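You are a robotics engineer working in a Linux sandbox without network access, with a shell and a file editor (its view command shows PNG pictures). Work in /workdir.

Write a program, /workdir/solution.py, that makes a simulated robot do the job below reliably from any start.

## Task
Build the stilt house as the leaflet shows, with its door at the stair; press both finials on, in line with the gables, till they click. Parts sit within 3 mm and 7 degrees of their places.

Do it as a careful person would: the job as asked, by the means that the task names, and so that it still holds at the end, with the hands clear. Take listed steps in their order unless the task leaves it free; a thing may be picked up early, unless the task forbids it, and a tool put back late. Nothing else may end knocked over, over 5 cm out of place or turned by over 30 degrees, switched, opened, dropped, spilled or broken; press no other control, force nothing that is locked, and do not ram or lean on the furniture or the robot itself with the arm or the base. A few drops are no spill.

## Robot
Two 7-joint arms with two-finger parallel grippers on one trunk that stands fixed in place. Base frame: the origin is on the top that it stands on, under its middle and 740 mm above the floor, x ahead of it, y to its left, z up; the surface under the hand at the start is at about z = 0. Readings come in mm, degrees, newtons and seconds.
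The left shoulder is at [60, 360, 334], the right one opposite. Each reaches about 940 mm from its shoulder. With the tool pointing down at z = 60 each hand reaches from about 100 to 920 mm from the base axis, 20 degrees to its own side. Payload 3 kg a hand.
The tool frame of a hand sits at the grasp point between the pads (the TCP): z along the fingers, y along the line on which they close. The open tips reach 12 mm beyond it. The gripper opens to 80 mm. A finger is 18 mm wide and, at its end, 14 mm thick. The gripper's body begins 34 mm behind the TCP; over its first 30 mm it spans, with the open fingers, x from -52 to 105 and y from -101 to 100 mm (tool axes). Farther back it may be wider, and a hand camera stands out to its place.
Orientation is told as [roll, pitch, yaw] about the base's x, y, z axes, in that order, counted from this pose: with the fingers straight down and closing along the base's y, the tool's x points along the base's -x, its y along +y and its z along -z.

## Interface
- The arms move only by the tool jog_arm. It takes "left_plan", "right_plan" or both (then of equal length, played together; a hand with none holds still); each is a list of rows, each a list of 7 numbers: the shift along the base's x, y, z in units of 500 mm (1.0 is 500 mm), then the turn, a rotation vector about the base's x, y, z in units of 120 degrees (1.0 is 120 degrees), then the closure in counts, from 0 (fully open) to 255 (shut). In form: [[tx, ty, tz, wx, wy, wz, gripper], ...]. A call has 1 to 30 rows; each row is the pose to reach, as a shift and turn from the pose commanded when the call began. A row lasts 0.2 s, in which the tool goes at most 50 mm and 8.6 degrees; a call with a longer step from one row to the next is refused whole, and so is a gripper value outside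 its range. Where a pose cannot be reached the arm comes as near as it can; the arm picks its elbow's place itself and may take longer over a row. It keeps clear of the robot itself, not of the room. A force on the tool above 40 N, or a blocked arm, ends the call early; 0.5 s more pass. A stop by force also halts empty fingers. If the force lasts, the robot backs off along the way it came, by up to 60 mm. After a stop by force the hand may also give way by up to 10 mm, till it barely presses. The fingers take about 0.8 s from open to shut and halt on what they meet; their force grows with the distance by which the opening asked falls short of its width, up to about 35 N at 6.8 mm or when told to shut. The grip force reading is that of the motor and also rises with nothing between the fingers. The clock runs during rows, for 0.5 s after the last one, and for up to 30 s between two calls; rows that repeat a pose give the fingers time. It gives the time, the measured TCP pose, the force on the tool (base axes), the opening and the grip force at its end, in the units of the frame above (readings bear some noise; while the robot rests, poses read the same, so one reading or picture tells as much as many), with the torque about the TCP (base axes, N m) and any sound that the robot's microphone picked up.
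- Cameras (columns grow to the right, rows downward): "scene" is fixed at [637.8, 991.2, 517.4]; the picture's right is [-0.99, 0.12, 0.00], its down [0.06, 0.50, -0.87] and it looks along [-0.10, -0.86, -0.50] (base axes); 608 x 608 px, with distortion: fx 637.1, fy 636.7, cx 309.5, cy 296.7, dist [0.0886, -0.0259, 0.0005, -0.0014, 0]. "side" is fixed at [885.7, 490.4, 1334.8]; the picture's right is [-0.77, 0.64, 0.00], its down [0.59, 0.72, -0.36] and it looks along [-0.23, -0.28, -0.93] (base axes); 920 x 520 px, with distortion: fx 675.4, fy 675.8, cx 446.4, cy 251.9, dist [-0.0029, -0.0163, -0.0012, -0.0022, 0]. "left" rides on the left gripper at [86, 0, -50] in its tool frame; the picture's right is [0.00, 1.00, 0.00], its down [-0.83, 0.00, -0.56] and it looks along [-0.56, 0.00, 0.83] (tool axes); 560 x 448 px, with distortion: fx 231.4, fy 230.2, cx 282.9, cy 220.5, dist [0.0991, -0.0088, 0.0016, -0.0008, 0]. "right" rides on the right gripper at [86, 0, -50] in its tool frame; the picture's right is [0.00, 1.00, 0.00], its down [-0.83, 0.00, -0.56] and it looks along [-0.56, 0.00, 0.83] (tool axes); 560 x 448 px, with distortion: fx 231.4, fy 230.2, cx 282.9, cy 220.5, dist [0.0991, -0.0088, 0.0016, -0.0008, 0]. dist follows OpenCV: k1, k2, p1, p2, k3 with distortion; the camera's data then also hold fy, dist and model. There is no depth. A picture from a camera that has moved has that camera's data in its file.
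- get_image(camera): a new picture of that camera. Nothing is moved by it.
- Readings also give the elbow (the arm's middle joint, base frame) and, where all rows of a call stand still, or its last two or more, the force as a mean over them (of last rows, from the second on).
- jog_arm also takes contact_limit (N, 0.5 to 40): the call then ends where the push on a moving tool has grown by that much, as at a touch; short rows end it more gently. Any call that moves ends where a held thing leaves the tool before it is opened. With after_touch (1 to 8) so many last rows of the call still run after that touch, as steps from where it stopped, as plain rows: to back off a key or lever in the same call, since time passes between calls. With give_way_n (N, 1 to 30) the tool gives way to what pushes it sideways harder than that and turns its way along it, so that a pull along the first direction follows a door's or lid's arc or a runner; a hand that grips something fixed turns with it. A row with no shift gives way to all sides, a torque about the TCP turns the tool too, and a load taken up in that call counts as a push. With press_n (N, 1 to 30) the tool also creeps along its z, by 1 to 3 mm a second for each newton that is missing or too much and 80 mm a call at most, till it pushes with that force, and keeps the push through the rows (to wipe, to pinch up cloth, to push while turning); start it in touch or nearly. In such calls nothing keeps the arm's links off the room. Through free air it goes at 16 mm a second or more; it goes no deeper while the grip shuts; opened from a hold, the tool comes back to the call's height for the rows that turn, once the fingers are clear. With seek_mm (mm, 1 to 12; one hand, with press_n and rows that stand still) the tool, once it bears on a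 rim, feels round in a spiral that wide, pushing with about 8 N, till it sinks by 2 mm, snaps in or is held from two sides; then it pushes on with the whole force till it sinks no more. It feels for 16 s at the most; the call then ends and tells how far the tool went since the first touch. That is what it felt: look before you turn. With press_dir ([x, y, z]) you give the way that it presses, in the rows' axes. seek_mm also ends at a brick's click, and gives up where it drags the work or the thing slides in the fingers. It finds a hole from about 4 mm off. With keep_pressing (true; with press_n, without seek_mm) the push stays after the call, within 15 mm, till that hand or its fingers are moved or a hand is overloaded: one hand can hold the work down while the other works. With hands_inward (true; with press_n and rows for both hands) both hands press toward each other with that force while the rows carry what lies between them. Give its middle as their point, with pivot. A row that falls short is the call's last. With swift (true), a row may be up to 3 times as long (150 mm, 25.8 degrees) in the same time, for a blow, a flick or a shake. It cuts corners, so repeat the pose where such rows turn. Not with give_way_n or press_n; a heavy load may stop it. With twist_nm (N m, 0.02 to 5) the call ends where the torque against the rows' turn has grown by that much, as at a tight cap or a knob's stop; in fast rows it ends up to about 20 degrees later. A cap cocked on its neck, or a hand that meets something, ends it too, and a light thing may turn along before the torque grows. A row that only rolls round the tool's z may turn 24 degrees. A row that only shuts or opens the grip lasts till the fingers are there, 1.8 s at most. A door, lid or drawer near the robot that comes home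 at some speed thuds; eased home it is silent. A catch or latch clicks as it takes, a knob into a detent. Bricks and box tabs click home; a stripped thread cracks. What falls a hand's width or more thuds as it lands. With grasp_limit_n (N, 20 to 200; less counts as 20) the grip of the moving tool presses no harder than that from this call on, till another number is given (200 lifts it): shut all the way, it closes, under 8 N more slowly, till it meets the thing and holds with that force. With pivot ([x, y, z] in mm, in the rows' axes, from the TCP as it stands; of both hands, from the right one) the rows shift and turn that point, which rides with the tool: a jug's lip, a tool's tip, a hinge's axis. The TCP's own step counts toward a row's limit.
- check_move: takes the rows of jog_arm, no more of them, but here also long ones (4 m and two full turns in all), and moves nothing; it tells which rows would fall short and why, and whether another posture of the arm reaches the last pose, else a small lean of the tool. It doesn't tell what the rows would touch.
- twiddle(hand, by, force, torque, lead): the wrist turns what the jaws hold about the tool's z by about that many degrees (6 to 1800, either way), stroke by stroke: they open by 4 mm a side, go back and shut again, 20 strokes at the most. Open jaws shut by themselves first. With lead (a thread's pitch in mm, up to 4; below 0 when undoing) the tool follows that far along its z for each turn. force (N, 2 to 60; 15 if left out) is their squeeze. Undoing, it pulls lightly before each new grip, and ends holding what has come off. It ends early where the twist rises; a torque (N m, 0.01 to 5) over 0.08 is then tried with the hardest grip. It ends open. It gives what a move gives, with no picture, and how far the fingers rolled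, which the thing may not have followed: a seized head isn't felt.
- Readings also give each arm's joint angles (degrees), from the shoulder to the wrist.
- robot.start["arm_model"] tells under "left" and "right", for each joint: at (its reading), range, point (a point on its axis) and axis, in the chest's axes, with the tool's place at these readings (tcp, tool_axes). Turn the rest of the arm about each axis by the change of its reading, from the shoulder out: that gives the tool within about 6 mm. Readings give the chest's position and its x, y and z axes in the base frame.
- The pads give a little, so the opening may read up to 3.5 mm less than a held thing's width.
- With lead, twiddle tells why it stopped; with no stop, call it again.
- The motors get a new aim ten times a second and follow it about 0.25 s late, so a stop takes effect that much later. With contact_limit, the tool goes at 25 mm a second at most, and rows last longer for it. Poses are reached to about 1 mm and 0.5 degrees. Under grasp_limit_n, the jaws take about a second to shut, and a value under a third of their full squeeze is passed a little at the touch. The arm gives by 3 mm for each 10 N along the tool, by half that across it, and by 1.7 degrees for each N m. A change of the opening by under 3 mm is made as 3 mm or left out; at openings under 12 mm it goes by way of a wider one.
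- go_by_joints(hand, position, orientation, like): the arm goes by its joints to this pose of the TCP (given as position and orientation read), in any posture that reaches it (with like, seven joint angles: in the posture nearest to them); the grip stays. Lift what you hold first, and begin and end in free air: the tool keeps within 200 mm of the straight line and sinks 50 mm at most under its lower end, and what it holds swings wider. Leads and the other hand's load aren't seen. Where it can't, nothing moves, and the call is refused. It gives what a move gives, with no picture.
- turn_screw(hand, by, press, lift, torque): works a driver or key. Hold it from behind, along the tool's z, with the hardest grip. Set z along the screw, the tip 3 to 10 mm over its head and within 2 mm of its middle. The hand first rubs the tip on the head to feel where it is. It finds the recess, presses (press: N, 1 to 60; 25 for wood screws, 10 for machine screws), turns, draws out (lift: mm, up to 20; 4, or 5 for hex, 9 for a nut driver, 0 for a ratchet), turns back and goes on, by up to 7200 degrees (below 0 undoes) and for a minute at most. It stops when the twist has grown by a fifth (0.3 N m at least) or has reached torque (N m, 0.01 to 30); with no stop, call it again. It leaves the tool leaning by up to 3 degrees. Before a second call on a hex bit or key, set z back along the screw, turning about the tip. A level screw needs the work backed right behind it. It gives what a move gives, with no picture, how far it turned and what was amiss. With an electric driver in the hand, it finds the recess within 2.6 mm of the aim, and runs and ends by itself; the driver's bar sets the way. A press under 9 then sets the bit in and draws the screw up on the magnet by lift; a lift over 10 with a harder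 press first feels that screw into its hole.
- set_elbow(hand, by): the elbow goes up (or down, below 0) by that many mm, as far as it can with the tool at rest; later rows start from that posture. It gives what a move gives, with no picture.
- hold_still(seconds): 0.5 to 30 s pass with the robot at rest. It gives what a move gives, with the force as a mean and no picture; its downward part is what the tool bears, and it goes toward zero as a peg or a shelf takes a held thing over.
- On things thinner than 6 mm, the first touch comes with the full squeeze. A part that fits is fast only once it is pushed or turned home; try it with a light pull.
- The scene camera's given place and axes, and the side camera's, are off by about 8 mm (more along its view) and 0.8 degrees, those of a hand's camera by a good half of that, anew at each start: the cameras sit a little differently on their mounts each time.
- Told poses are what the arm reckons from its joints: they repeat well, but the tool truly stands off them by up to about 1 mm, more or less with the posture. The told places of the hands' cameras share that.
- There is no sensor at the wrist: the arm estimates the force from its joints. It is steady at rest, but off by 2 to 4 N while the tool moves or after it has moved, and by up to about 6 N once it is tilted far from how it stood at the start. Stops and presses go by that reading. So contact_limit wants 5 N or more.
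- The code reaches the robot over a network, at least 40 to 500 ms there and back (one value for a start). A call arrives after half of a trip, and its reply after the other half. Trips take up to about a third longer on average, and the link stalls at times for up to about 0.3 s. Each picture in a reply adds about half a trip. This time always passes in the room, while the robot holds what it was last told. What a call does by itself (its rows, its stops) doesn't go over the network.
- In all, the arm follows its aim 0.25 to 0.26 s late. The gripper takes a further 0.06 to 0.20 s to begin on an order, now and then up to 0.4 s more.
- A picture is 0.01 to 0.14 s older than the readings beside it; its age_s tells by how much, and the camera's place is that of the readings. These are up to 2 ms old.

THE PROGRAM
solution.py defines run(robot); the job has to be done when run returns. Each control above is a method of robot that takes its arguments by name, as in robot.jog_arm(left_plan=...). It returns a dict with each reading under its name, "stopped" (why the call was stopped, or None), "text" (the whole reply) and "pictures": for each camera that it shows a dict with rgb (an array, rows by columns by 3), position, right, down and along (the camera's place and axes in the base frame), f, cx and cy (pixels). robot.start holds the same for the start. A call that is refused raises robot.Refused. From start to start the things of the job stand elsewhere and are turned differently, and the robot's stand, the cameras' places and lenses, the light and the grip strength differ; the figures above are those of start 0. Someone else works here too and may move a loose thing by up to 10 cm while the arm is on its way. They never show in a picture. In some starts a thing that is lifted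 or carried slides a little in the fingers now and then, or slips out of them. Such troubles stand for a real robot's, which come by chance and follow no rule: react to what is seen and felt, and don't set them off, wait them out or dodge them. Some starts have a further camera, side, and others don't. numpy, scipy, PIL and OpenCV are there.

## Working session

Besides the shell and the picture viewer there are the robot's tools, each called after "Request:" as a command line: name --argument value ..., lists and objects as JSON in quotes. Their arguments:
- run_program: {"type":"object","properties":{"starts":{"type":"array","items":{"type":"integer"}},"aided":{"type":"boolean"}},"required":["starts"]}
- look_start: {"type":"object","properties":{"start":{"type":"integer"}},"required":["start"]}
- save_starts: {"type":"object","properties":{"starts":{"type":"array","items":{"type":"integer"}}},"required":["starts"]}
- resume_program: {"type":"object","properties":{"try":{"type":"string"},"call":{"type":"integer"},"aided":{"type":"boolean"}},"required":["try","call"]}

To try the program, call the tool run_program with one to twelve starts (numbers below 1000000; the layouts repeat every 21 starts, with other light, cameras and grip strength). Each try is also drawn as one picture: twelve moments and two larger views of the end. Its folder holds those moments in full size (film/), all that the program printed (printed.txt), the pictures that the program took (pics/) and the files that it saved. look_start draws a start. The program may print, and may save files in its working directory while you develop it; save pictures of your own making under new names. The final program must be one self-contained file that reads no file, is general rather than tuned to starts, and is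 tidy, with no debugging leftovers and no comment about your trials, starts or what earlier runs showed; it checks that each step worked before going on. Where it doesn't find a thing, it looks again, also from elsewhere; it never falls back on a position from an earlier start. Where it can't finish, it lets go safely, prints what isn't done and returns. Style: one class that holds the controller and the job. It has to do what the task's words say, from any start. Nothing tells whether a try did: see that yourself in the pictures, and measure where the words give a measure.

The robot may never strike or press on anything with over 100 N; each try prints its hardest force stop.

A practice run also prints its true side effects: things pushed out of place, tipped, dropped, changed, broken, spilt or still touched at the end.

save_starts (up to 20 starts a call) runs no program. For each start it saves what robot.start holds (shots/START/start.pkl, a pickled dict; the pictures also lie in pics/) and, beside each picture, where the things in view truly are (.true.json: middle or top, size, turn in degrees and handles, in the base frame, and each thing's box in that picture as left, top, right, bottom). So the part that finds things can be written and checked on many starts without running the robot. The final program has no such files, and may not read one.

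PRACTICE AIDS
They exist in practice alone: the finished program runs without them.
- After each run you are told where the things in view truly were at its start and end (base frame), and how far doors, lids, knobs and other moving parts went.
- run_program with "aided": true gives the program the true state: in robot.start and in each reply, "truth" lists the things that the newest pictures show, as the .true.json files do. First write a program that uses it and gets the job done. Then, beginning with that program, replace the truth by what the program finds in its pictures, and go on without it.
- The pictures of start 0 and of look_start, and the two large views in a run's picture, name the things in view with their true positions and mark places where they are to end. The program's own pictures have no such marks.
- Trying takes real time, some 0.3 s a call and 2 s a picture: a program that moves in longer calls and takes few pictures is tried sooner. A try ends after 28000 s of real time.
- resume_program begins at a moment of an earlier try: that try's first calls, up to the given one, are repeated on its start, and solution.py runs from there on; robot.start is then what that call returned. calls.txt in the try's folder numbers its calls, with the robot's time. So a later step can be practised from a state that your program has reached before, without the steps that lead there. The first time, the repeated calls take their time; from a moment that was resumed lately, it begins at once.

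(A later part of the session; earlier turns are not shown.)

```bash
cd /workdir; cp /tmp/final_053.py solution.py; for d in runs/0[3-5]*; do f=$d/printed.txt; [ -f $f ] || continue; n=$(grep -c "left the fingers" $f); m=$(grep -E "^(Not done|FAIL)" $f | head -1 | cut -c1-110); inj=$(grep -c "DROP inj" $d/log.txt 2>/dev/null); if [ -n "$m" ]; then echo "$(basename $d) drops=$n inj=$inj $m"; fi; done; echo; for b in $(ls runs | cut -c1-3 | sort -u); do c=$(ls -d runs/${b}_* | wc -l); if [ $c -ge 8 ]; then echo -n "$b n=$c inj=$(cat runs/${b}_*/log.txt 2>/dev/null | grep -c 'DROP inj') withdrops=$(grep -l 'left the fingers' runs/${b}_*/printed.txt | wc -l) drops=$(cat runs/${b}_*/printed.txt | grep -c 'left the fingers') :: "; cat runs/${b}_*/printed.txt | grep 'left the fingers' | sed 's/.*again: the //; s/ has left.*//' | sort | uniq -c | tr -s ' \n' ' '; echo; fi; done
```

```text
032_start126 drops=2 inj=0 Not done, since the jar cannot be gripped. Not in place: jar, stair, roof, finial, finial.
032_start135 drops=2 inj=0 Not done, since the stair cannot be gripped. Not in place: stair, roof, finial, finial.
033_start144 drops=5 inj=5 Not done, since the finial cannot be gripped. Not in place: finial.
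033_start145 drops=2 inj=2 Not done, since the jar is not found again. Not in place: jar, stair, roof, finial, finial.
033_start148 drops=1 inj=1 Not done, since the jar is not found again. Not in place: jar, stair, roof, finial, finial.
033_start149 drops=7 inj=5 Not done, since the finial is not found again. Not in place: finial, finial.
035_start159 drops=2 inj=0 Not done, since the stilt is not found again. Not in place: stilt, floor, window wall, door wall, gable, gable
037_start165 drops=5 inj=5 Not done, since there is no room for the stair. Not in place: stair, roof, finial, finial.
037_start172 drops=2 inj=1 FAIL Traceback (most recent call last):
039_start178 drops=6 inj= Not done, since the stair had to be laid on its side. Not in place: stair, roof, finial, finial.
041_start187 drops=1 inj=0 Not done, since the finial is not found again. Not in place: finial.
041_start190 drops=2 inj=0 Not done, since the finial cannot be gripped. Not in place: finial.
044_start211 drops=2 inj=1 Not done, since the jar is not found again. Not in place: jar, stair, roof, finial, finial.
044_start213 drops=1 inj=1 Not done, since the gable cannot be gripped. Not in place: gable, gable, jar, stair, roof, finial, finial.
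044_start214 drops=2 inj=2 Not done, since the finial is not found again. Not in place: stair, roof, finial, finial.
044_start215 drops=1 inj=1 Not done, since the jar is not found again. Not in place: jar, stair, roof, finial, finial.
044_start216 drops=2 inj=2 Not done, since the jar is not found again. Not in place: jar, stair, roof, finial, finial.
044_start217 drops=6 inj=4 Not done, since no hand can turn the finial. Not in place: finial.
045_start220 drops=0 inj= Not done, since the finial cannot be gripped. Not in place: finial.
047_start199 drops=0 inj=0 FAIL the finial is not found again
048_start157 drops=0 inj=0 FAIL the finial does not click
053_start232 drops=5 inj= Not done, since the finial cannot be gripped. Not in place: finial.
053_start242 drops=1 inj= Not done, since the stair is not found again. Not in place: stair, roof, finial, finial.

008 n=8 inj=0 withdrops=0 drops=0 :: 
017 n=12 inj=0 withdrops=5 drops=7 ::  1 finial 3 floor 1 jar 2 stilt 
018 n=8 inj=69 withdrops=0 drops=0 :: 
020 n=8 inj=0 withdrops=2 drops=2 ::  1 gable 1 jar 
021 n=8 inj=0 withdrops=2 drops=2 ::  1 finial 1 window wall 
024 n=12 inj=0 withdrops=3 drops=4 ::  2 floor 1 gable 1 stilt 
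027 n=12 inj=0 withdrops=2 drops=5 ::  1 gable 1 stair 3 window wall 
029 n=12 inj=47 withdrops=12 drops=52 ::  9 door wall 4 finial 8 floor 12 gable 2 jar 2 roof 1 stair 6 stilt 8 window wall 
032 n=12 inj=0 withdrops=5 drops=7 ::  1 floor 1 jar 1 roof 2 stair 2 stilt 
033 n=12 inj=45 withdrops=12 drops=51 ::  4 door wall 7 finial 5 gable 11 jar 5 roof 5 stair 9 stilt 5 window wall 
034 n=12 inj=0 withdrops=0 drops=0 :: 
035 n=12 inj=0 withdrops=3 drops=4 ::  1 floor 3 stilt 
037 n=12 inj=44 withdrops=12 drops=52 ::  4 door wall 9 finial 2 floor 5 gable 8 jar 6 roof 7 stair 9 stilt 2 window wall 
039 n=12 inj=0 withdrops=7 drops=21 ::  1 door wall 6 finial 1 gable 2 jar 4 stair 5 stilt 2 window wall 
041 n=12 inj=0 withdrops=5 drops=12 ::  4 finial 1 jar 2 roof 1 stair 2 stilt 2 window wall 
043 n=12 inj=0 withdrops=0 drops=0 :: 
044 n=12 inj=34 withdrops=12 drops=42 ::  6 finial 3 floor 5 gable 7 jar 6 roof 5 stair 8 stilt 2 window wall 
045 n=12 inj=0 withdrops=6 drops=7 ::  3 finial 1 gable 1 jar 2 stilt 
053 n=12 inj=0 withdrops=4 drops=11 ::  2 door wall 2 finial 3 jar 1 roof 1 stair 2 stilt 
```

```bash
cd /workdir/dev; cat ff.sh; cat fake.py; sed -n 1,80p logs.py | cut -c1-260
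```

```text
#!/bin/bash
cd /workdir/dev; export OMP_NUM_THREADS=1 OPENBLAS_NUM_THREADS=1
echo ${@:-$(seq 0 20)} | tr ' ' '\n' | xargs -P2 -n1 timeout 400 python fake.py 2>&1 | grep --line-buffered -v "^Trying"
"""kinematic stand-in: plans the whole job on a saved layout without pictures"""
import sys; sys.path.insert(0,'/workdir/dev'); sys.path.insert(0,'/tmp')
from off import *
from scipy.spatial import ConvexHull
from scipy.spatial.transform import Rotation
import json,traceback
def layout(s):
    th={}
    for f in sum([glob.glob(f'/workdir/shots/{k}/pics/*.true.json') for k in (s+21,s)],[]):
        for t in json.load(open(f))['things']:
            key=[k for k in th if k[0]==t['name'] and norm(np.subtract(k[1],t['centre']))<10]
            th[key[0] if key else (t['name'],tuple(t['centre']))]=t
    b=B(NS(Refused=KeyError,start=pickle.load(open(f'/workdir/shots/{s}/start.pkl','rb')))); b.things=[true_thing(b,t) for t in th.values()]
    for h,a in b.arms.items(): b.make_view(a,b.robot.start['pictures'][h])
    P=np.vstack([b.carry(t.pose,t.shape.corners)[:,:2] for t in b.things]); b.table=P.min(0),P.max(0)
    for r in b.RACKS: b.add_rack(r)
    if not any(t.kind=='leaflet' for t in b.things): b.things.append(b.make_thing('leaflet',b.pose(*({10:((230,62,0),(0,0,4))}.get(s) or ((225,50,0),(0,0,0))))))
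    b.board=b.of_kind('board')[0]
    return b
def toppled(b,t,T):
    if t.kind not in('stair','jar') or b.lowest(b.changed(t,pose=T))>5: return T
    c=np.array([0,6.3,21] if t.kind=='stair' else [0,0,17.]); P=t.shape.corners-c; R=T[:3,:3].copy()
    for k in range(900):
        Q=P@R.T; v=Q[Q[:,2].argmin()]; ax=np.cross(v,(0,0,1.))
        if norm(ax)>1e-6: R=Rotation.from_rotvec(ax/norm(ax)*(0.01 if k<600 else 0.001)).as_matrix()@R
    N=np.eye(4); N[:3,:3]=R; N[:3,3]=b.carry(T,c)-R@c
    return b.raised(N,-b.lowest(b.changed(t,pose=N)))
def faked(b,log):
    b.rowcount=0
    def jog(arm,poses,**k):
        b.rowcount+=len(poses)+3
        st=b.follow(arm,poses)
        if st is None: log.append(f'!reach {arm.name}'); return False
        if poses: arm.tool,arm.joints=poses[-1],st[-1].joints
        arm.opening=80*(1-arm.closure/255) if arm.closure<255 else arm.width if arm.load else b.width
        if arm.load: arm.load.pose=arm.tool@arm.grasp
        g=b.gap_between(arm,b.other(arm))
        if g<5 and not b.passing: log.append(f'!arms {g:.0f}')
        if k.get('press_n',0)>3: b.clicked=True
        return True
    b.jog=jog
    def cp(arm,j): arm.joints=j; b.rowcount+=13; b.resets+=1; return True
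    b.change_posture=cp; b.resets=0
    park=b.park; b.parks=0
    def pk(arm,*o): b.parks+=1; return park(arm,*o)
    b.park=pk
    def look(arm): arm.view=b.changed(b.imagined_view(arm,b.other(arm)),tool=arm.tool); return arm.view
    b.look=look; b.fit=lambda *a,**k:None; b.merit=lambda *a,**k:0.9; b.search_about=lambda *a,**k:0.9; b.take_stock=lambda:None
    grip=b.grip; close=b.close_on
    def co(arm,t,g,poses): b.width=g.width; return close(arm,t,g,poses)
    b.close_on=co; ho=b.hand_over
    def h(plan): log.append(f'PASS {plan.first.arm.name[0]} w{plan.first.grasp.width}>{plan.second.grasp.width} leans {b.lean(plan.giving.near.tool,(0,0,-1)):.0f}/{b.lean(plan.taking.near.tool,(0,0,-1)):.0f}'); b.passing=True; ho(plan); b.passing=False
    b.hand_over=h; b.passing=False
    def seek(t): log.append('SEEK'); t.pose=toppled(b,t,t.last); return []
    b.seek=seek; miss=b.miss
    def m(t): t.last=t.pose; miss(t)
    b.miss=m; b.check_things=lambda *a:None
    def g(t,p):
        grip(t,p); a,c=p.pick.low,p.place.low
        log.append(f"{t.kind[:4]} {p.arm.name[0]} {b.lean(a.tool,(0,0,-1)):.0f}/{b.lean(c.tool,(0,0,-1)):.0f} c{p.cost:.0f}"+''.join(f' g{x:.0f}' for x in [min(b.hand_gap(e.tool,e.opening,b.standing(t)) for e in(a,c))] if x<8))
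    b.grip=g
    lower=b.lower
    def l(arm,goal,entry):
        if len(b.free_spots(arm.load))>=0: log[-1]+=' v%d/%d'%tuple(b.visible_edges(a.view,arm.load,b.things)[3].sum() for a in(arm,b.other(arm)))
        return lower(arm,goal,entry)
    b.lower=l
    pd=b.put_down
    def p(plan): pd(plan); log[-1]+=f' ASIDE'
    b.put_down=p
if __name__=='__main__':
    for s in map(int,sys.argv[1:]):
        b=layout(s); log=[]; faked(b,log); t0=time.time()
        try: b.build(); b.clear_hands()
        except Exception as e: log.append('FAIL '+(str(e) if isinstance(e,RuntimeError) else traceback.format_exc()))
        print(s,f'{time.time()-t0:.0f}s {b.rowcount*.2:.0f}s r{b.resets} p{b.parks}','; '.join(l for l in log if not (l[:6] in('stil r','gabl r','floo l','roof l','wind r','door r') and ' g' not in l and '/0 ' not in l[-6:]+' ' and 'ASIDE' not in l)),flush=True)
def _fill(s, seat, *a, **k): checkpoint(s, f'{s.robot.n}'); print(f'== {seat.kind} {seat.number} @call {s.robot.n} t={s.robot.clock:.0f}')
wrap('work_on', before=_fill)
def _find(s, r, c, kind, views, rests, near=None, level=True):
    print(f'{kind[:6]} {r[1]:.2f}', r[0] and s.middle(r[0]).round().astype(int), end='; ') if not near else print(f'   find level={level} {r[1]:.2f}', r[0] and (s.middle(r[0]).round(), r[0].pose[:3, 2].round(2).tolist()))
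wrap('find', _find)
wrap('take_stock', lambda s, r, c: print('\neyes', *[dd(s, np.eye(4), a.eye) for a in s.arms.values()]))
wrap('search_about', lambda s, r, *a, **k: setattr(s, 'm', r))
wrap('approach', before=lambda s, r: print(' plan', f'{r.arm.name} c{r.cost:.0f} w{r.grasp.width} lean {s.lean(r.pick.low.tool,(0,0,-1)):.0f}/{s.lean(r.place.low.tool,(0,0,-1)):.0f} open {r.pick.low.opening:.0f}/{r.place.low.opening:.0f}'))
wrap('confirm', lambda s, r, c, t, *a: print(f' [{s.robot.n}] confirm m{s.m:.2f}', dd(s, c, t.pose)), lambda s, t, *a: t.pose)
def _load(s, r, c, arm, views, base=None):
    m = s.m; s.merit(arm.load, views); print(f' [{s.robot.n}] load m{m:.2f}/{s.m:.2f} s{r[1]:.0f}', dd(s, c[0], arm.grasp), 'base', base and dd(s, c[1], base.pose), 'vis', [int(s.visible_edges(v, arm.load, s.things)[3].sum()) for v in views])
wrap('measure_load', _load, lambda s, arm, views, base=None: (arm.grasp, base and base.pose))
wrap('lower', lambda s, r, c, arm, goal, *a: print(f' lower {r:.1f} F', arm.force, 'off', s.difference(goal, arm.tool @ arm.grasp)[0]))
wrap('rub_in', lambda s, r, c, arm, h, radius: print(f'  rub {radius} {h:.1f} -> {r:.1f}'))
wrap('put_down', lambda s, r, c, plan: print(' put down', plan.pose[:3, 3]))
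wrap('check_seat', lambda s, r, c, arm, t: print(f' [{s.robot.n}] seat m{s.m:.2f}', dd(s, t.seat.base.pose @ t.seat.pose @ min(t.shape.twins, key=lambda w: abs(s.twist(t.seat.base.pose @ t.seat.pose @ w, t.pose))), t.pose)))
wrap('jog', lambda s, r, c, arm, poses, **k: k.get('press_n', 0) > 3 and print(f' press {k["press_n"]} F', arm.force, (arm.tool - c)[:3, 3], arm.opening, s.clicked, 'z %.1f' % c[2, 3]), lambda s, arm, *a, **k: arm.tool)
def _miss(s, t): print(f' [{s.robot.n}] MISS {t.kind} by {sys._getframe(2).f_code.co_name} m{getattr(s, "m", 0):.2f} at', s.middle(t), 'held' if s.holder(t) else '')
wrap('miss', before=_miss)
wrap('find_missing', before=lambda s: s.missing and checkpoint(s, f'{s.robot.n}'))
wrap('best_place', lambda s, r, c, t, views, d: print(f'  [{s.robot.n}] best place {t.kind} m{r[1]:.2f} views {len(views)}', s.middle(r[0]), r[0].pose[:3, 2].round(2).tolist()))
wrap('inspect', before=lambda s: print(f'== inspect @call {s.robot.n} t={s.robot.clock:.0f}'))
wrap('check_things', before=lambda s, things, views: print('  check', *[f'{t.kind[:4]} {s.merit(t, views):.2f}/{sum(s.visible_edges(v, t, s.things)[3].sum() for v in views):.0f}' for t in things]))

def _arm_drop(s, r, c, t, plan):
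    if not isinstance(s.robot, Rec): return
    if not hasattr(s, 'dice'): s.dice = np.random.default_rng(int(abs(s.start0['left_position'][0]) * 10) + globals().get('SEED', 0)); s.dropped = []
    s.robot.fuse = None
    if plan.grasp.width != 4 and s.dice.random() < globals().get('DROPS', {}).get(t.kind, 0) and len(s.dropped) < globals().get('MOST', 99) and (t.kind not in s.dropped or globals().get('AGAIN')):
        s.dropped.append(t.kind); s.robot.fuse = [plan.arm.name, s.dice.uniform(30, 300), plan.grasp.width]
wrap('grip', _arm_drop)
wrap('measure_roof', lambda s, r, c, *a: print('  roof slip', s.of_kind('roof')[0].seat and s.roof_slip()))

wrap('hand_over', before=lambda s, p: print(f' [{s.robot.n}] hand over {p.first.arm.name} w{p.first.grasp.width:.0f} > w{p.second.grasp.width:.0f}'))
wrap('drag', before=lambda s, t, p: print('  hook z', p.pick.low.tool[2, 3]) or print(f' [{s.robot.n}] drag {t.kind} from', s.middle(t), 'by', (p.place.low.tool - p.pick.low.tool)[:3, 3]))
def go_on(s):
    s.things += s.missing; s.missing = []; s.seats = s.make_seats(); s.make_seats = lambda: s.seats
    for _ in range(globals().get('STEPS', 1)):
        seat = s.open_seats()[0]
        while any(x is seat for x in s.open_seats()): s.work_on(s.open_seats()[0])
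```

```bash
cd /workdir; cat > dev/t32.py <<'E'
import re,glob,numpy as np
num=lambda s:np.array([float(x) for x in re.findall(r'-?\d+\.?\d*',s)])
rows=[]
for f in sorted(glob.glob('/workdir/runs/0[2-5]*/log.txt')):
    L=open(f).read().split('\n')
    for i,l in enumerate(L):
        m=re.search(r'MISS (.*) by lose .* at \[(.*)\] held',l)
        if not m or not any('left the fingers' in x for x in L[i:i+3]): continue
        kind,p=m.group(1),num(m.group(2)); inj=any('DROP inj' in x for x in L[max(0,i-4):i]); q=None; lost=False
        for x in L[i+1:]:
            if x.startswith('== '): break
            if 'not found again' in x: lost=True
            b=re.search(r'best place (.*) m([\d.]+) views \d+ \[([^\]]*)\]',x)
            if b and b.group(1)==kind: q=num(b.group(3))
        if q is not None: rows.append((f.split('/')[3],kind,inj,p,q,lost))
print(len(rows))
for kind in sorted({r[1] for r in rows}):
    for inj in (False,True):
        R=[r for r in rows if r[1]==kind and r[2]==inj]
        R.sort(key=lambda r:r[3][2])
        print(kind,'inj' if inj else 'nat',' '.join(f"{r[3][2]:.0f}:{'X' if r[5] else int(np.linalg.norm((r[4]-r[3])[:2]))}" for r in R))
for r in rows:
    if r[5]: print(r[0],r[1],r[2],r[3])
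E
python3 dev/t32.py
```

```text
236
door wall nat 
door wall inj 86:3 87:0 87:1 87:0 102:45 124:85 132:84 141:59 144:60 148:1 149:41 152:85 155:48 155:13 189:0 219:106 219:41
finial nat 37:11 38:1 60:24 68:29 70:13 108:7 121:X 166:20 167:11 211:X 231:92 239:86
finial inj 36:18 37:22 79:8 80:37 85:26 110:99 110:76 115:3 115:57 120:1 127:102 127:69 128:138 129:51 137:79 159:1 172:72 174:92 175:111 194:X 199:196 211:8
floor nat 59:0 88:2 118:4 163:28 164:55 164:1
floor inj 88:0 129:2 152:0 163:65 164:22 164:38 164:13 164:5 165:88 166:1 190:2
gable nat 16:2 24:8 27:11 108:2 109:1 109:1 211:105 212:1
gable inj 108:2 108:87 138:1 142:48 162:55 166:8 167:70 177:107 178:85 197:147 198:50 201:191 212:0 212:67 214:102 214:66 215:X 216:0 216:61 217:4 282:108 283:75
jar nat 106:59 159:19 162:136 163:63
jar inj 53:11 60:10 63:30 71:15 71:100 92:41 98:24 121:104 121:1 122:15 149:190 154:17 158:33 158:6 159:101 159:X 160:X 162:X 163:13 170:347 180:X 214:118 228:375 229:622 229:71 229:80 232:X
roof nat 85:2 85:10 115:8 145:9 145:37 279:27
roof inj 163:2 163:30 188:9 188:3 188:2 208:41 209:39 219:19 227:31 230:21 278:37 278:11 278:9 279:19 279:21 280:17
stair nat 69:5 70:6 73:16 145:31 159:111 165:125 167:120
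stair inj 79:34 79:52 79:15 82:23 87:73 99:20 118:35 120:79 120:42 127:35 145:11 150:70 163:29 215:X 227:31
stilt nat 52:42 73:X 91:0 91:1 91:46 92:0 108:379 146:42 149:49 155:90 155:57 155:51 155:71 208:20 225:88 227:98 227:48
stilt inj 91:0 91:0 92:0 126:62 150:11 155:0 155:30 155:85 155:102 155:87 156:8 156:100 156:97 156:47 156:0 156:126 156:51 157:28 166:0 181:34 225:63 226:58 226:1
window wall nat 26:29 28:4 86:10 87:22 87:18 149:81 188:172
window wall inj 87:0 87:20 88:1 88:1 146:67 149:67 149:25 151:23 151:25 152:113 154:83 155:41 155:12 211:123 219:24 220:47
021_start73 finial False [565.7  99.4 210.6]
029_start22 gable True [524.3  45.4 215.3]
029_start25 jar True [709.6 333.3 231.8]
033_start145 jar True [266.5 710.8 161.9]
033_start148 jar True [489.4 300.7 179.6]
033_start149 finial True [699.6 188.5 194.3]
035_start159 stilt False [ 467.2 -193.8   73. ]
041_start187 finial False [563.9 335.  121. ]
044_start214 stair True [572.3 468.8 214.7]
044_start215 jar True [671.1 173.  159.5]
044_start216 jar True [544.1 260.3 159.4]
```

```bash
cd /workdir; cat src/p90_stock.py
```

```text
    # ------------------------------------------------------------------ taking stock

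    def look_from(self, arm, target, distance, heading, dip):
        """A view of a point from there, or None if the hand does not get there."""
        stance = self.stance(arm, self.view_pose(target, distance, heading, dip))
        roomy = stance and self.gap_to_things(stance, self.standing()) > 24
        return self.look(arm) if roomy and self.try_travel(arm, stance) else None

    def look_over(self, hand):
        """Views from high up of a hand's side of the table."""
        views = [self.look_from(self.arms[hand], *outlook) for outlook in self.OUTLOOKS[hand]]
        return [view for view in views if view]

    def look_about(self, place, distance, dip, count):
        """Views of a place from some sides, by the nearer hand as far as it gets there."""
        views, taken = [], []
        for arm in sorted(self.arms.values(), key=lambda each: norm(each.points[0] - place)):
            if len(views) < count and not arm.load:
                self.keep_away(self.other(arm), place)
                side = np.sign(arm.points[0, 1])
                for heading in -side * np.array([0, 80, 160, -70, 120, 40, -35, 200]):
                    wanted = len(views) < count and all(abs((heading - each + 180) % 360 - 180) > 35
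                                                        for each in taken)
                    if wanted and (view := self.look_from(arm, place, distance, heading, dip)):
                        views.append(view)
                        taken.append(heading)
        return views

    def keep_away(self, arm, place):
        """Parks an arm that stands near a place."""
        balls = self.arm_balls(arm)
        if (norm(balls[:, :2] - place[:2], axis=1) - balls[:, 3]).min() < 170:
            self.park(arm)

    def first_rests(self, kind):
        """How a part is laid out for the job."""
        heights = {"stilt": 6, "gable": 16, "window wall": 16, "door wall": 16, "finial": 8}
        return self.pose([(0, 0, heights.get(kind, 0))], (0, 90 * (kind == "finial"), 0))

    def fallen_rests(self, shape, count=2000):
        """Many ways in which a part may lie: on any side or aslant, on the table or on things."""
        hull = ConvexHull(shape.corners)
        slants = self.random.normal(size=(count, 3)) * self.random.choice((1e-3, 0.15, 0.6), (count, 1))
        downs = self.unit(hull.equations[self.some_faces(hull, count), :3] + slants)
        poses = self.pose(turn=self.unit(np.cross(downs, (0, 0, -1))) * np.degrees(np.arccos(-downs[:, 2:])))
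        poses[:, 2, 3] = (self.random.choice((0, 0, 0, 0, 8, 17, 17, 17, 45, 74), count)
                          - (poses[:, 2, :3] @ shape.corners.T).min(axis=1))
        return poses

    def discover(self, kind, views):
        """Finds a thing as it is laid out; if the views do not show it well, it is sought in more."""
        least, found = 0.1 if kind == "board" else 0.25, []
        for more in (None, None, "left", "right"):
            views = views + (self.look_over(more) if more else [])
            found.append(self.find(kind, views, self.first_rests(kind)))
            thing, merit = max(found, key=lambda each: each[1])
            if merit > (least if kind in ("board", "leaflet") else 0.42):
                break
        if merit < least:
            raise RuntimeError(f"no {kind} is seen")
        self.things.append(thing)
        return thing

    def add_rack(self, kind):
        """Puts a rack under the row of parts that stand in it."""
        places = np.array([thing.pose[:2, 3] for thing in self.things if thing.kind in self.RACKS[kind]])
        x, y = np.linalg.svd(places - places.mean(axis=0))[2][0]
        pose = self.pose((*places.mean(axis=0), 0), (0, 0, np.degrees(np.arctan2(y, x))))
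        self.things.append(self.make_thing(kind, pose))

    def calibrate(self, views, things, reaches):
        """Finds how both cameras sit on their mounts from things that many views share."""
        for view in views:
            view.play = 0.3
        groups = [([thing], self.on_level(4, 4)) for thing in things]
        self.fit(views, groups, reaches, eyes=list(self.arms.values()))

    def calibrate_roughly(self, views):
        """Turns each view so that it shows the board in its place, and calibrates from that."""
        pose, aligned = self.board.pose, []
        for view in views:
            merit = self.search_about(self.board, [view], pose, self.spread(10, (0, 0, 2)),
                                      self.spread(5, 1))
            if merit > 0.45:
                camera = self.camera(view)
                view.offset = inv(camera) @ pose @ inv(self.board.pose) @ camera
                aligned.append(view)
            self.board.pose = pose
        self.calibrate(aligned, [self.board], (2, 3, 2, 2))

    def tell_walls_apart(self, views):
        """Swaps the two walls if the views suit that better."""
        walls = [thing for thing in self.things if thing.kind in ("window wall", "door wall")]
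        merits = []
        for _ in range(2):
            walls[0].pose, walls[1].pose = walls[1].pose, walls[0].pose
            merits.append(sum(self.merit(wall, views) for wall in walls))
        if merits[0] > merits[1]:
            walls[0].pose, walls[1].pose = walls[1].pose, walls[0].pose

    def take_stock(self):
        """Finds the board, the leaflet and all parts, and calibrates both cameras on them."""
        sides = {hand: self.look_over(hand) for hand in ("right", "left")}
        views = sides["right"] + sides["left"]
        self.board = self.discover("board", views)
        self.calibrate_roughly(views)
        self.discover("leaflet", views)
        for rack, kinds in self.RACKS.items():
            for kind in kinds:
                self.discover(kind, sides["right"])
            self.add_rack(rack)
        self.tell_walls_apart(sides["right"])
        for kind in ("roof", "floor", "jar", "finial", "finial", "stair"):
            self.discover(kind, sides["left"])
        for arm in self.arms.values():
            side = np.sign(arm.points[0, 1])
            near = (self.look_from(arm, self.middle(self.board), 240, -side * heading, dip)
                    for heading, dip in ((160, 75), (80, 55), (0, 70)))
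            views += [view for view in near if view]
            self.park(arm)
        parts = [thing for thing in self.things if thing.kind != "leaflet"]
        self.calibrate(views, parts, (4, 3, 2, 1.5, 1.5))
        corners = np.vstack([self.corners(thing)[:, :2] for thing in self.things])
        self.table = corners.min(axis=0), corners.max(axis=0)

    # ------------------------------------------------------------------ finding a part again

    def best_place(self, thing, views, distance):
        """Where the views best show a missing part, with the merit.

        It may be where it was, in a seat close by, shifted on the table, or fallen over.
        """
        near, found = (self.middle(thing), distance), []
        seats = [seat for seat in self.seats if seat.kind == thing.kind and not self.occupant(seat)
                 and norm((self.home(seat) - thing.pose)[:2, 3]) < 12]
        seated = [min(self.goals(seat), key=lambda goal: abs(self.twist(goal, thing.pose))) for seat in seats]
        for pose in [thing.pose] + seated:
            same = self.changed(thing, pose=pose)
            found.append((same, self.search_about(same, views, pose, self.spread(2, 4), self.spread(1.5, 2))))
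        rests = np.array([self.first_rests(thing.kind)[0], thing.pose])
        for level in (True, False):
            if max(merit for _, merit in found) < 0.6:
                found.append(self.find(thing.kind, views, rests, near, level))
            rests = self.fallen_rests(thing.shape)
        return max(found, key=lambda each: each[1])

    def seek(self, thing):
        """Looks for a missing part about its last place, in ever wider rings. Returns the close views."""
        place, views = np.append(self.middle(thing)[:2], max(40, 0.6 * self.middle(thing)[2])), []
        for distance, dip, ring in ((270, 65, 200), (330, 48, 300), (420, 75, 900)):
            views += self.look_about(place, distance, dip, 3)
            found, merit = self.best_place(thing, views, ring) if views else (None, 0)
            if merit > 0.25:
                self.things.append(found)
                close = self.look_about(self.middle(found), 150 + thing.shape.radius, 60, 2)
                self.things.pop()
                found, merit = self.best_place(found, close + views[-3:], 40)
                if merit > 0.4:
                    thing.pose = self.raised(found.pose, max(0, -self.lowest(found)))
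                    return close + views
        raise RuntimeError(f"the {thing.kind} is not found again")

    def clash(self, one, other):
        """Whether two parts reach well into each other."""
        return any(self.depth_in(planes, self.carry(inv(outer.pose), self.points(inner))).max() > 4
                   for inner, outer in ((one, other), (other, one)) for planes in outer.shape.planes)

    def check_things(self, things, views):
        """Measures things anew in views that show them; those that are not there go missing.

        Parts that others have been built upon cannot have left their seats. A loose part
        cannot be where another one has come to lie.
        """
        for thing in things:
            if thing.seat and not self.has_headroom(thing, thing.pose):
                continue
            if self.is_loose(thing) and any(self.clash(thing, other) for other in self.things
                                            if other.astray and other is not thing):
                self.miss(thing)
            elif sum(self.visible_edges(view, thing, self.things)[3].sum() for view in views) > 60:
                seen = self.changed(thing)
                self.things = self.without(self.things, [thing])
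                merit = self.search_about(seen, views, seen.pose, self.spread(1.5, 2), self.spread(1.5, 2))
                self.things.append(thing)
                shift, turn = self.difference(thing.pose, seen.pose)
                if merit < 0.2 or (merit > 0.4 and (norm(shift) > 3.5 or norm(turn) > 6)):
                    self.miss(thing)

    def landed(self, thing):
        """The pose of a part that has sunk straight down onto what is below it."""
        points = self.points(thing, 4)
        heights = points[:, 2] - self.levels(points, self.standing(thing))
        return self.raised(thing.pose, -max(0, heights.min()))

    def miss(self, thing):
        """Notes that a thing is not where it was taken to be."""
        if self.holder(thing):
            self.holder(thing).load = None
            thing.pose = self.landed(thing)
        self.things = self.without(self.things, [thing])
        self.missing.append(thing)
        thing.seat, thing.astray = None, True

    def find_missing(self):
        """Finds all missing parts again, and checks what lies round about them."""
        for arm in self.arms.values():
            if self.missing and not arm.load:
                self.back_off(arm)
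        checked = []
        while self.missing:
            thing, start = self.missing[0], self.missing[0].pose
            views = self.seek(thing)
            if thing is self.board:
                for part in self.house()[1:]:
                    part.pose = thing.pose @ inv(start) @ part.pose
            self.things.append(self.missing.pop(0))
            self.measure_house(views)
            self.settle(thing)
            checked.append(thing)
            near = [each for each in self.without(self.standing(), checked + self.missing)
                    if each.kind not in self.FIXTURES
                    and norm(self.middle(each) - self.middle(thing)) < 120 + each.shape.radius]
            self.check_things(near, views)
            checked += near

    def back_off(self, arm):
        """Takes a low hand straight up, if it is free to go."""
        way = self.leg(arm, [self.raised(arm.tool, max(0, 170 - arm.tool[2, 3]))], self.gap)
        if way:
            self.jog(arm, [stance.tool for stance in way[1:]])
```

```bash
cd /workdir/dev; cat off.py | head -40; cat > t33.py <<'E'
"""heights and edge distances of carried parts in the planned routes"""
import sys; sys.path.insert(0,'/workdir/dev')
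from fake import *
def go(s):
    b=layout(s); log=[]; faked(b,log); jog=b.jog; cp=b.change_posture; carries=[]; grip=b.grip
    def j(arm,poses,**k):
        if arm.load and carries:
            for p in poses: carries[-1][1].append(b.middle(b.changed(arm.load,pose=p@arm.grasp)))
        return jog(arm,poses,**k)
    def c(arm,joints):
        if arm.load: carries[-1][2]+=1
        return cp(arm,joints)
    def g(t,p): grip(t,p); carries.append([t.kind,[],0,t.shape])
    b.jog=j; b.change_posture=c; b.grip=g; t0=time.time(); fail=None
    try: b.build()
    except Exception as e: fail=str(e) if isinstance(e,RuntimeError) else traceback.format_exc()
    return dict(s=s,table=b.table,carries=[(k,np.array(p),n) for k,p,n,_ in carries],fail=fail,cpu=time.time()-t0,log=[l for l in log if l[0]=='!'],board=b.board.pose,rows=b.rowcount)
if __name__=='__main__':
    from multiprocessing import Pool
    with Pool(2) as P: R=P.map(go,[int(x) for x in sys.argv[2:]] or range(21),1)
    pickle.dump(R,open(sys.argv[1],'wb'))
E
cat > t34.py <<'E'
import sys,pickle,numpy as np
R=pickle.load(open(sys.argv[1],'rb')); K={}
for r in R:
    if r['fail'] or r['log']: print(r['s'],r['fail'],r['log'])
    lo,hi=r['table']
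    for k,p,n in r['carries']:
        if len(p)<3: continue
        d=np.linalg.norm(np.diff(p,axis=0,prepend=p[:1]),axis=1)
        if d.sum()<30: continue
        e=np.minimum(np.minimum(hi[0]+30-p[:,0],hi[1]+120-p[:,1]),p[:,1]-lo[1]+120)
        scatter=(0.9 if k=='jar' else 0.45)*p[:,2]
        risk=0.3*np.exp(-np.maximum(e,0)/scatter)
        K.setdefault(k,[]).append((len(p)*.2,d.sum(),(p[:,2]*d).sum()/d.sum(),p[:,2].max(),e.min(),(risk*d).sum()/d.sum()*100,n))
print('kind  n  time way meanh maxh edge risk% swings')
for k,v in K.items(): print(f'{k:12s}',len(v),np.mean(v,0).round(1).tolist())
print('cpu',np.mean([r['cpu'] for r in R]).round(),'rows',np.mean([r['rows'] for r in R]).round())
E
export OMP_NUM_THREADS=1 OPENBLAS_NUM_THREADS=1; time timeout 570 python t33.py /tmp/c0.pkl; python t34.py /tmp/c0.pkl
```

```text
"""offline harness"""
import sys,glob,pickle,time,numpy as np,cv2
sys.path.insert(0,'/workdir/dev')
from mos import mosaic
from types import SimpleNamespace as NS
from numpy.linalg import inv,norm
np.set_printoptions(precision=2,suppress=True,linewidth=200)
def build():
    src=''.join(open(f).read() for f in sorted(glob.glob(__import__('os').environ.get('SRC','/workdir/src')+'/p*.py')))
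    open('/tmp/sol_off.py','w').write(src)
    g={'__name__':'sol'}; exec(compile(src,'/tmp/sol_off.py','exec'),g); return g['StiltHouseBuilder']
B=build()
KIND={'garden board':'board','house floor':'floor','tiled stair':'stair','model jar':'jar','house roof':'roof','crossed finial':'finial'}
def true_thing(b,t):
    k=KIND.get(t['name'],t['name']); c=np.array(t['centre'],float); T=b.spun(t['yaw'])
    if k=='finial': T=T@b.pose(turn=(0,90,0))
    if k=='leaflet': T=T@b.spun(-90)
    sh=b.shapes[k]; T[:3,3]=c-T[:3,:3]@sh.middle
    if k in('board','floor','stair','jar','roof','leaflet'): T[2,3]=0
    return b.make_thing(k,T)
def setarms(b,l):
    for h,a in b.arms.items():
        for k,v in l['arms'][h].items(): setattr(a,k,v)
        a.tool=b.moved(a.told,a.bias)
def survey(f):
    d=pickle.load(open(f,'rb')); b=B(NS(start=d['start'])); V=[]; th={}
    for l in d['log']:
        setarms(b,l); v=b.make_view(b.arms[l['hand']],l['pic']); v.tag=l['tag']; V.append(v)
        for t in l['truth']: th[(t['name'],tuple(t['centre']))]=t
    return b,V,[true_thing(b,t) for t in th.values()],list(th.values())
SURV=sorted(glob.glob('/workdir/runs/00[78]*/survey.pkl'))
def draw(b,v,things,scale=1,crop=None,size=300,pad=15,dots=True):
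    P=[b.visible_edges(v,t,list(things)+b.without(b.things,things))[1] for t in things]; uv=np.vstack(P+[np.zeros((0,2))])
    if crop is not None and len(crop):
        q=np.vstack([b.project(v,b.carry(inv(b.camera(v))@t.pose,t.shape.corners)) for t in crop]).clip(0,560)
        c=(q.min(0)+q.max(0))/2; s=size/((q.max(0)-q.min(0)).max()+2*pad); M=np.array([[s,0,size/2-s*c[0]],[0,s,size/2-s*c[1]]]); sz=(size,size)
    else: M=np.array([[scale,0,0],[0,scale,0.]]); sz=(int(560*scale),int(448*scale))
    im=cv2.warpAffine(v.image,M,sz,flags=cv2.INTER_CUBIC).clip(0,255); im=(255*(im/255)**0.8).astype(np.uint8)
    if dots:
        for u in uv@M[:,:2].T+M[:,2]:
kind  n  time way meanh maxh edge risk% swings
stilt        84 [14.0, 610.6, 144.9, 172.8, 122.6, 2.6, 0.6]
floor        21 [12.5, 532.5, 137.5, 164.5, 118.4, 3.1, 0.5]
window wall  21 [11.1, 458.0, 156.3, 200.9, 172.2, 2.2, 0.3]
door wall    21 [9.9, 406.1, 139.9, 176.3, 135.5, 2.7, 0.2]
gable        42 [10.8, 475.2, 180.0, 225.9, 189.4, 2.4, 0.3]
jar          21 [14.4, 679.2, 137.8, 183.8, 135.2, 7.6, 0.7]
stair        26 [13.4, 637.5, 137.4, 182.4, 116.9, 3.6, 0.5]
roof         21 [13.5, 621.9, 218.6, 272.4, 185.8, 3.7, 0.3]
finial       51 [11.8, 509.5, 140.8, 222.2, 152.0, 3.1, 0.7]
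cpu 36.0 rows 2973.0
real	6m29.063s
user	12m30.330s
sys	0m0.291s
```

```bash
cd /workdir; python3 - <<'E'
import cv2,numpy as np,os
ims=[cv2.imread(f'runs/{r}/film.png')[600:] for r in ('035_start159','041_start187','041_start190')]
os.remove('v/a.png'); cv2.imwrite('v/a.png',np.vstack(ims))
E
for r in 035_start159 041_start187 041_start190; do echo $r; grep -E "MISS|best place|Trying|Not done" runs/$r/log.txt | tail -7 | cut -c1-150; done
```

```text
035_start159
 [133] MISS stilt by lose m0.74 at [ 467.2 -193.8   73. ] held
Trying again: the stilt has left the fingers.
  [144] best place stilt m0.32 views 3 [ 502.4 -124.7   25.2] [0.03, -0.85, -0.53]
  [146] best place stilt m0.35 views 3 [ 501.4 -107.3   77.3] [0.01, 0.97, -0.25]
  [153] best place stilt m0.02 views 6 [ 466.6 -187.1   15.8] [-0.9, 0.42, 0.13]
  [160] best place stilt m0.21 views 9 [541.6 501.9  19.2] [0.05, 0.99, -0.1]
Not done, since the stilt is not found again. Not in place: stilt, floor, window wall, door wall, gable, gable, jar, stair, roof, finial, finial.
041_start187
 [408] MISS finial by lose m0.39 at [563.9 335.  121. ] held
Trying again: the finial has left the fingers.
  [416] best place finial m0.00 views 3 [564.  335.   16.2] [0.52, -0.64, 0.56]
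  [425] best place finial m0.00 views 6 [564.2 335.1  16.2] [0.53, -0.64, 0.56]
  [432] best place finial m0.00 views 9 [564.1 335.1  16.2] [0.52, -0.64, 0.56]
Not done, since the finial is not found again. Not in place: finial.
041_start190
  [550] best place finial m0.71 views 3 [549.4 149.8  25.7] [-0.63, -0.78, 0.01]
 [550] MISS finial by lose m0.77 at [549.4 149.8  25.7] 
Trying again: the finial cannot be gripped.
  [556] best place finial m0.68 views 3 [549.6 150.   26.3] [-0.63, -0.78, 0.02]
  [557] best place finial m0.68 views 3 [549.6 150.   26.3] [-0.63, -0.78, 0.01]
 [557] MISS finial by lose m0.77 at [549.6 150.   26.3] 
Not done, since the finial cannot be gripped. Not in place: finial.
```

View /workdir/v/a.png

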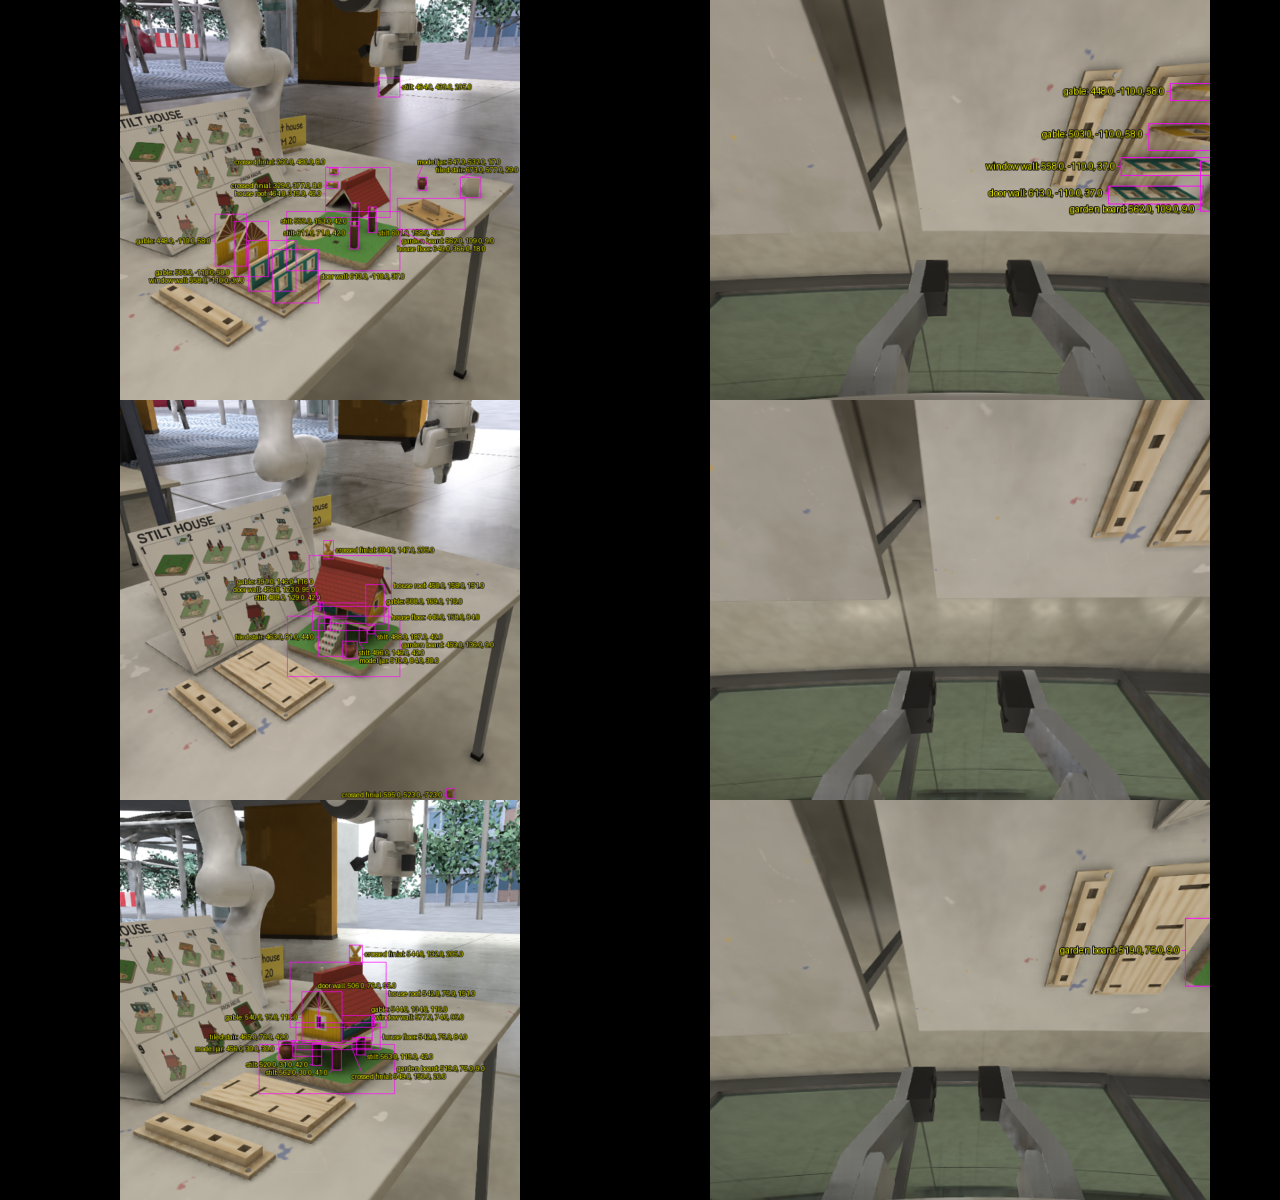

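```bash
cd /workdir/dev; for f in t28.py t31.py; do echo "## $f"; cat $f; done; grep -n "def from_cp" -A16 rp.py; grep -n "finial\|hooks" ../src/p2_shapes.py; ls ../runs/041_start190/*.pkl | tail -5
```

```text
## t28.py
"""why grips on a part are turned down"""
from rp import *
from collections import Counter
b=from_cp('/workdir/runs/043_start199/cp_392.pkl')
t=[x for x in b.of_kind('finial') if not x.seat][0]
if len(sys.argv)>1: t.pose=b.moved(t.pose,(-12,-26,0),(0,0,46)); t.astray=True
print(b.middle(t), t.pose[:3,:3].round(2).tolist(), 'leaflet', b.of_kind('leaflet')[0].pose[:3,3], b.corners(b.of_kind('leaflet')[0]).round().tolist())
things=b.standing(t)
for arm in b.arms.values():
    C=Counter(); ex={}
    for g in b.grasps(t.shape):
        tool=t.pose@g.tool
        if b.awkwardness(arm,tool[None],75)[0]==np.inf: continue
        cost,op=b.room_at(t,t.pose,g,(2.5,4,7,10),False)
        if not op: why='room'
        else:
            j=b.posture_for(arm,tool)
            if j is None: why='ik'
            elif not (st:=b.stance(arm,tool,opening=op,load=t,grasp=inv(g.tool))): why='strain'
            elif b.link_gap(st,things)<14: why='links'
            elif not b.access(arm,t,t.pose,g,op): why='access'
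            else: why='ok'
            if why!='ik': ex.setdefault((why,g.width),[]).append((round(b.lean(tool,(0,0,-1))),j.round().astype(int).tolist(),round(b.link_gap(b.changed(arm,tool=tool,joints=j),things))))
        C[why,g.width]+=1
    print(arm.name,sorted(C.items()))
    for k,v in ex.items(): print('   ',k,v[::max(1,len(v)//4)][:4])
print(b.arms['left'].limits.round().tolist())
## t31.py
from rp import *
b=from_cp('/workdir/runs/035_start157/cp_415.pkl'); b.things+=b.missing; b.missing=[]; t=[x for x in b.of_kind('finial') if not x.seat][0]
L=b.of_kind('leaflet'); arm=b.arms['left']; part=NS(kind='part',shape=t.shape,pose=t.pose)
cube=b.carry(t.pose,np.array([0,0,6.]))
for th in (12,22,32,42,52,62):
  w=16*np.cos(np.radians(th))+12*np.sin(np.radians(th))
  for lean in (30,35,40,45,50,55,60):
    out=[]
    for off in ((0,0,-7),(0,0,-10),(3,0,-10),(6.5,0,-9.5)):
        tool=b.pose(cube,(0,0,12+th))@b.pose(turn=(0,lean,0))@b.TOOL_DOWN@b.pose(off)
        boxes=b.hand_boxes(w+10); col=(b.box_distances(boxes,b.carry(inv(tool),b.feet[:,:3]).T)-b.feet[:,3]).min()
        tips=boxes[:2].copy(); tips[:,1,2]-=2
        own=min(b.box_gap(b.hand_boxes(w+6),tool,[part],3)-1.8,b.box_gap(b.hand_boxes(w+1),tool,[part],3)-.3)
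        out.append('T%2.0f/%2.0f C%3.0f L%3.0f o%4.1f %s'%(b.least(tips,tool,2),b.least(boxes[2:],tool,2),col,b.box_gap(boxes,tool,L),own,'R' if b.stance(arm,tool) else '-'))
    print(th,lean,' | '.join(out))
40:def from_cp(path):
41-    st=pickle.load(open(path,'rb')); start=dict(st['start']); b=from_state(st,start); b.robot.Refused=KeyError
42-    b.table=table_of(b,st); b.missing=[NS(**dict(t,shape=b.shapes[t['kind']])) for t in st.get('missing',[])]
43-    pics=pickle.load(open('/workdir/shots/0/start.pkl','rb'))['pictures']
44-    for h,a in b.arms.items():
45-        keep=dict(vars(a)); a.sightings=[]; a.told=a.tool=b.pose(START0[h+'_position'])@b.TOOL_DOWN; v=b.make_view(a,pics[h]); vars(a).update(keep); a.view=v
46-        if not hasattr(a,'vain'): a.vain=[]
47-    b.seats=b.make_seats()
48-    for t in b.things:
49-        if isinstance(t.seat,int): t.seat=b.seats[t.seat]
50-    b.make_seats=lambda:b.seats
51-    return b
52-START0=pickle.load(open('/workdir/shots/0/start.pkl','rb'))
3:    def make_shape(self, solids, paint, lines=(), step=1.5, symmetry=1, hooks=(), **facts):
7:        each with its face's normal; hooks are the places of windows along x. The facts are kept
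31:                      step=step, hooks=hooks, grasps=None, grasp_step=10, round=symmetry > 4,
83:                "finial": self.finial_shape(), "leaflet": self.leaflet_shape(),
163:                               self.on_both_faces(outlines), step=2, colour="teal", symmetry=2, hooks=places,
178:                               self.on_both_faces(outlines), step=2, colour="yellow", symmetry=2, hooks=[0],
219:    def finial_shape(self):
../runs/041_start190/cp_557.pkl
../runs/041_start190/cp_559.pkl
../runs/041_start190/cp_58.pkl
../runs/041_start190/cp_79.pkl
../runs/041_start190/replay.pkl
```

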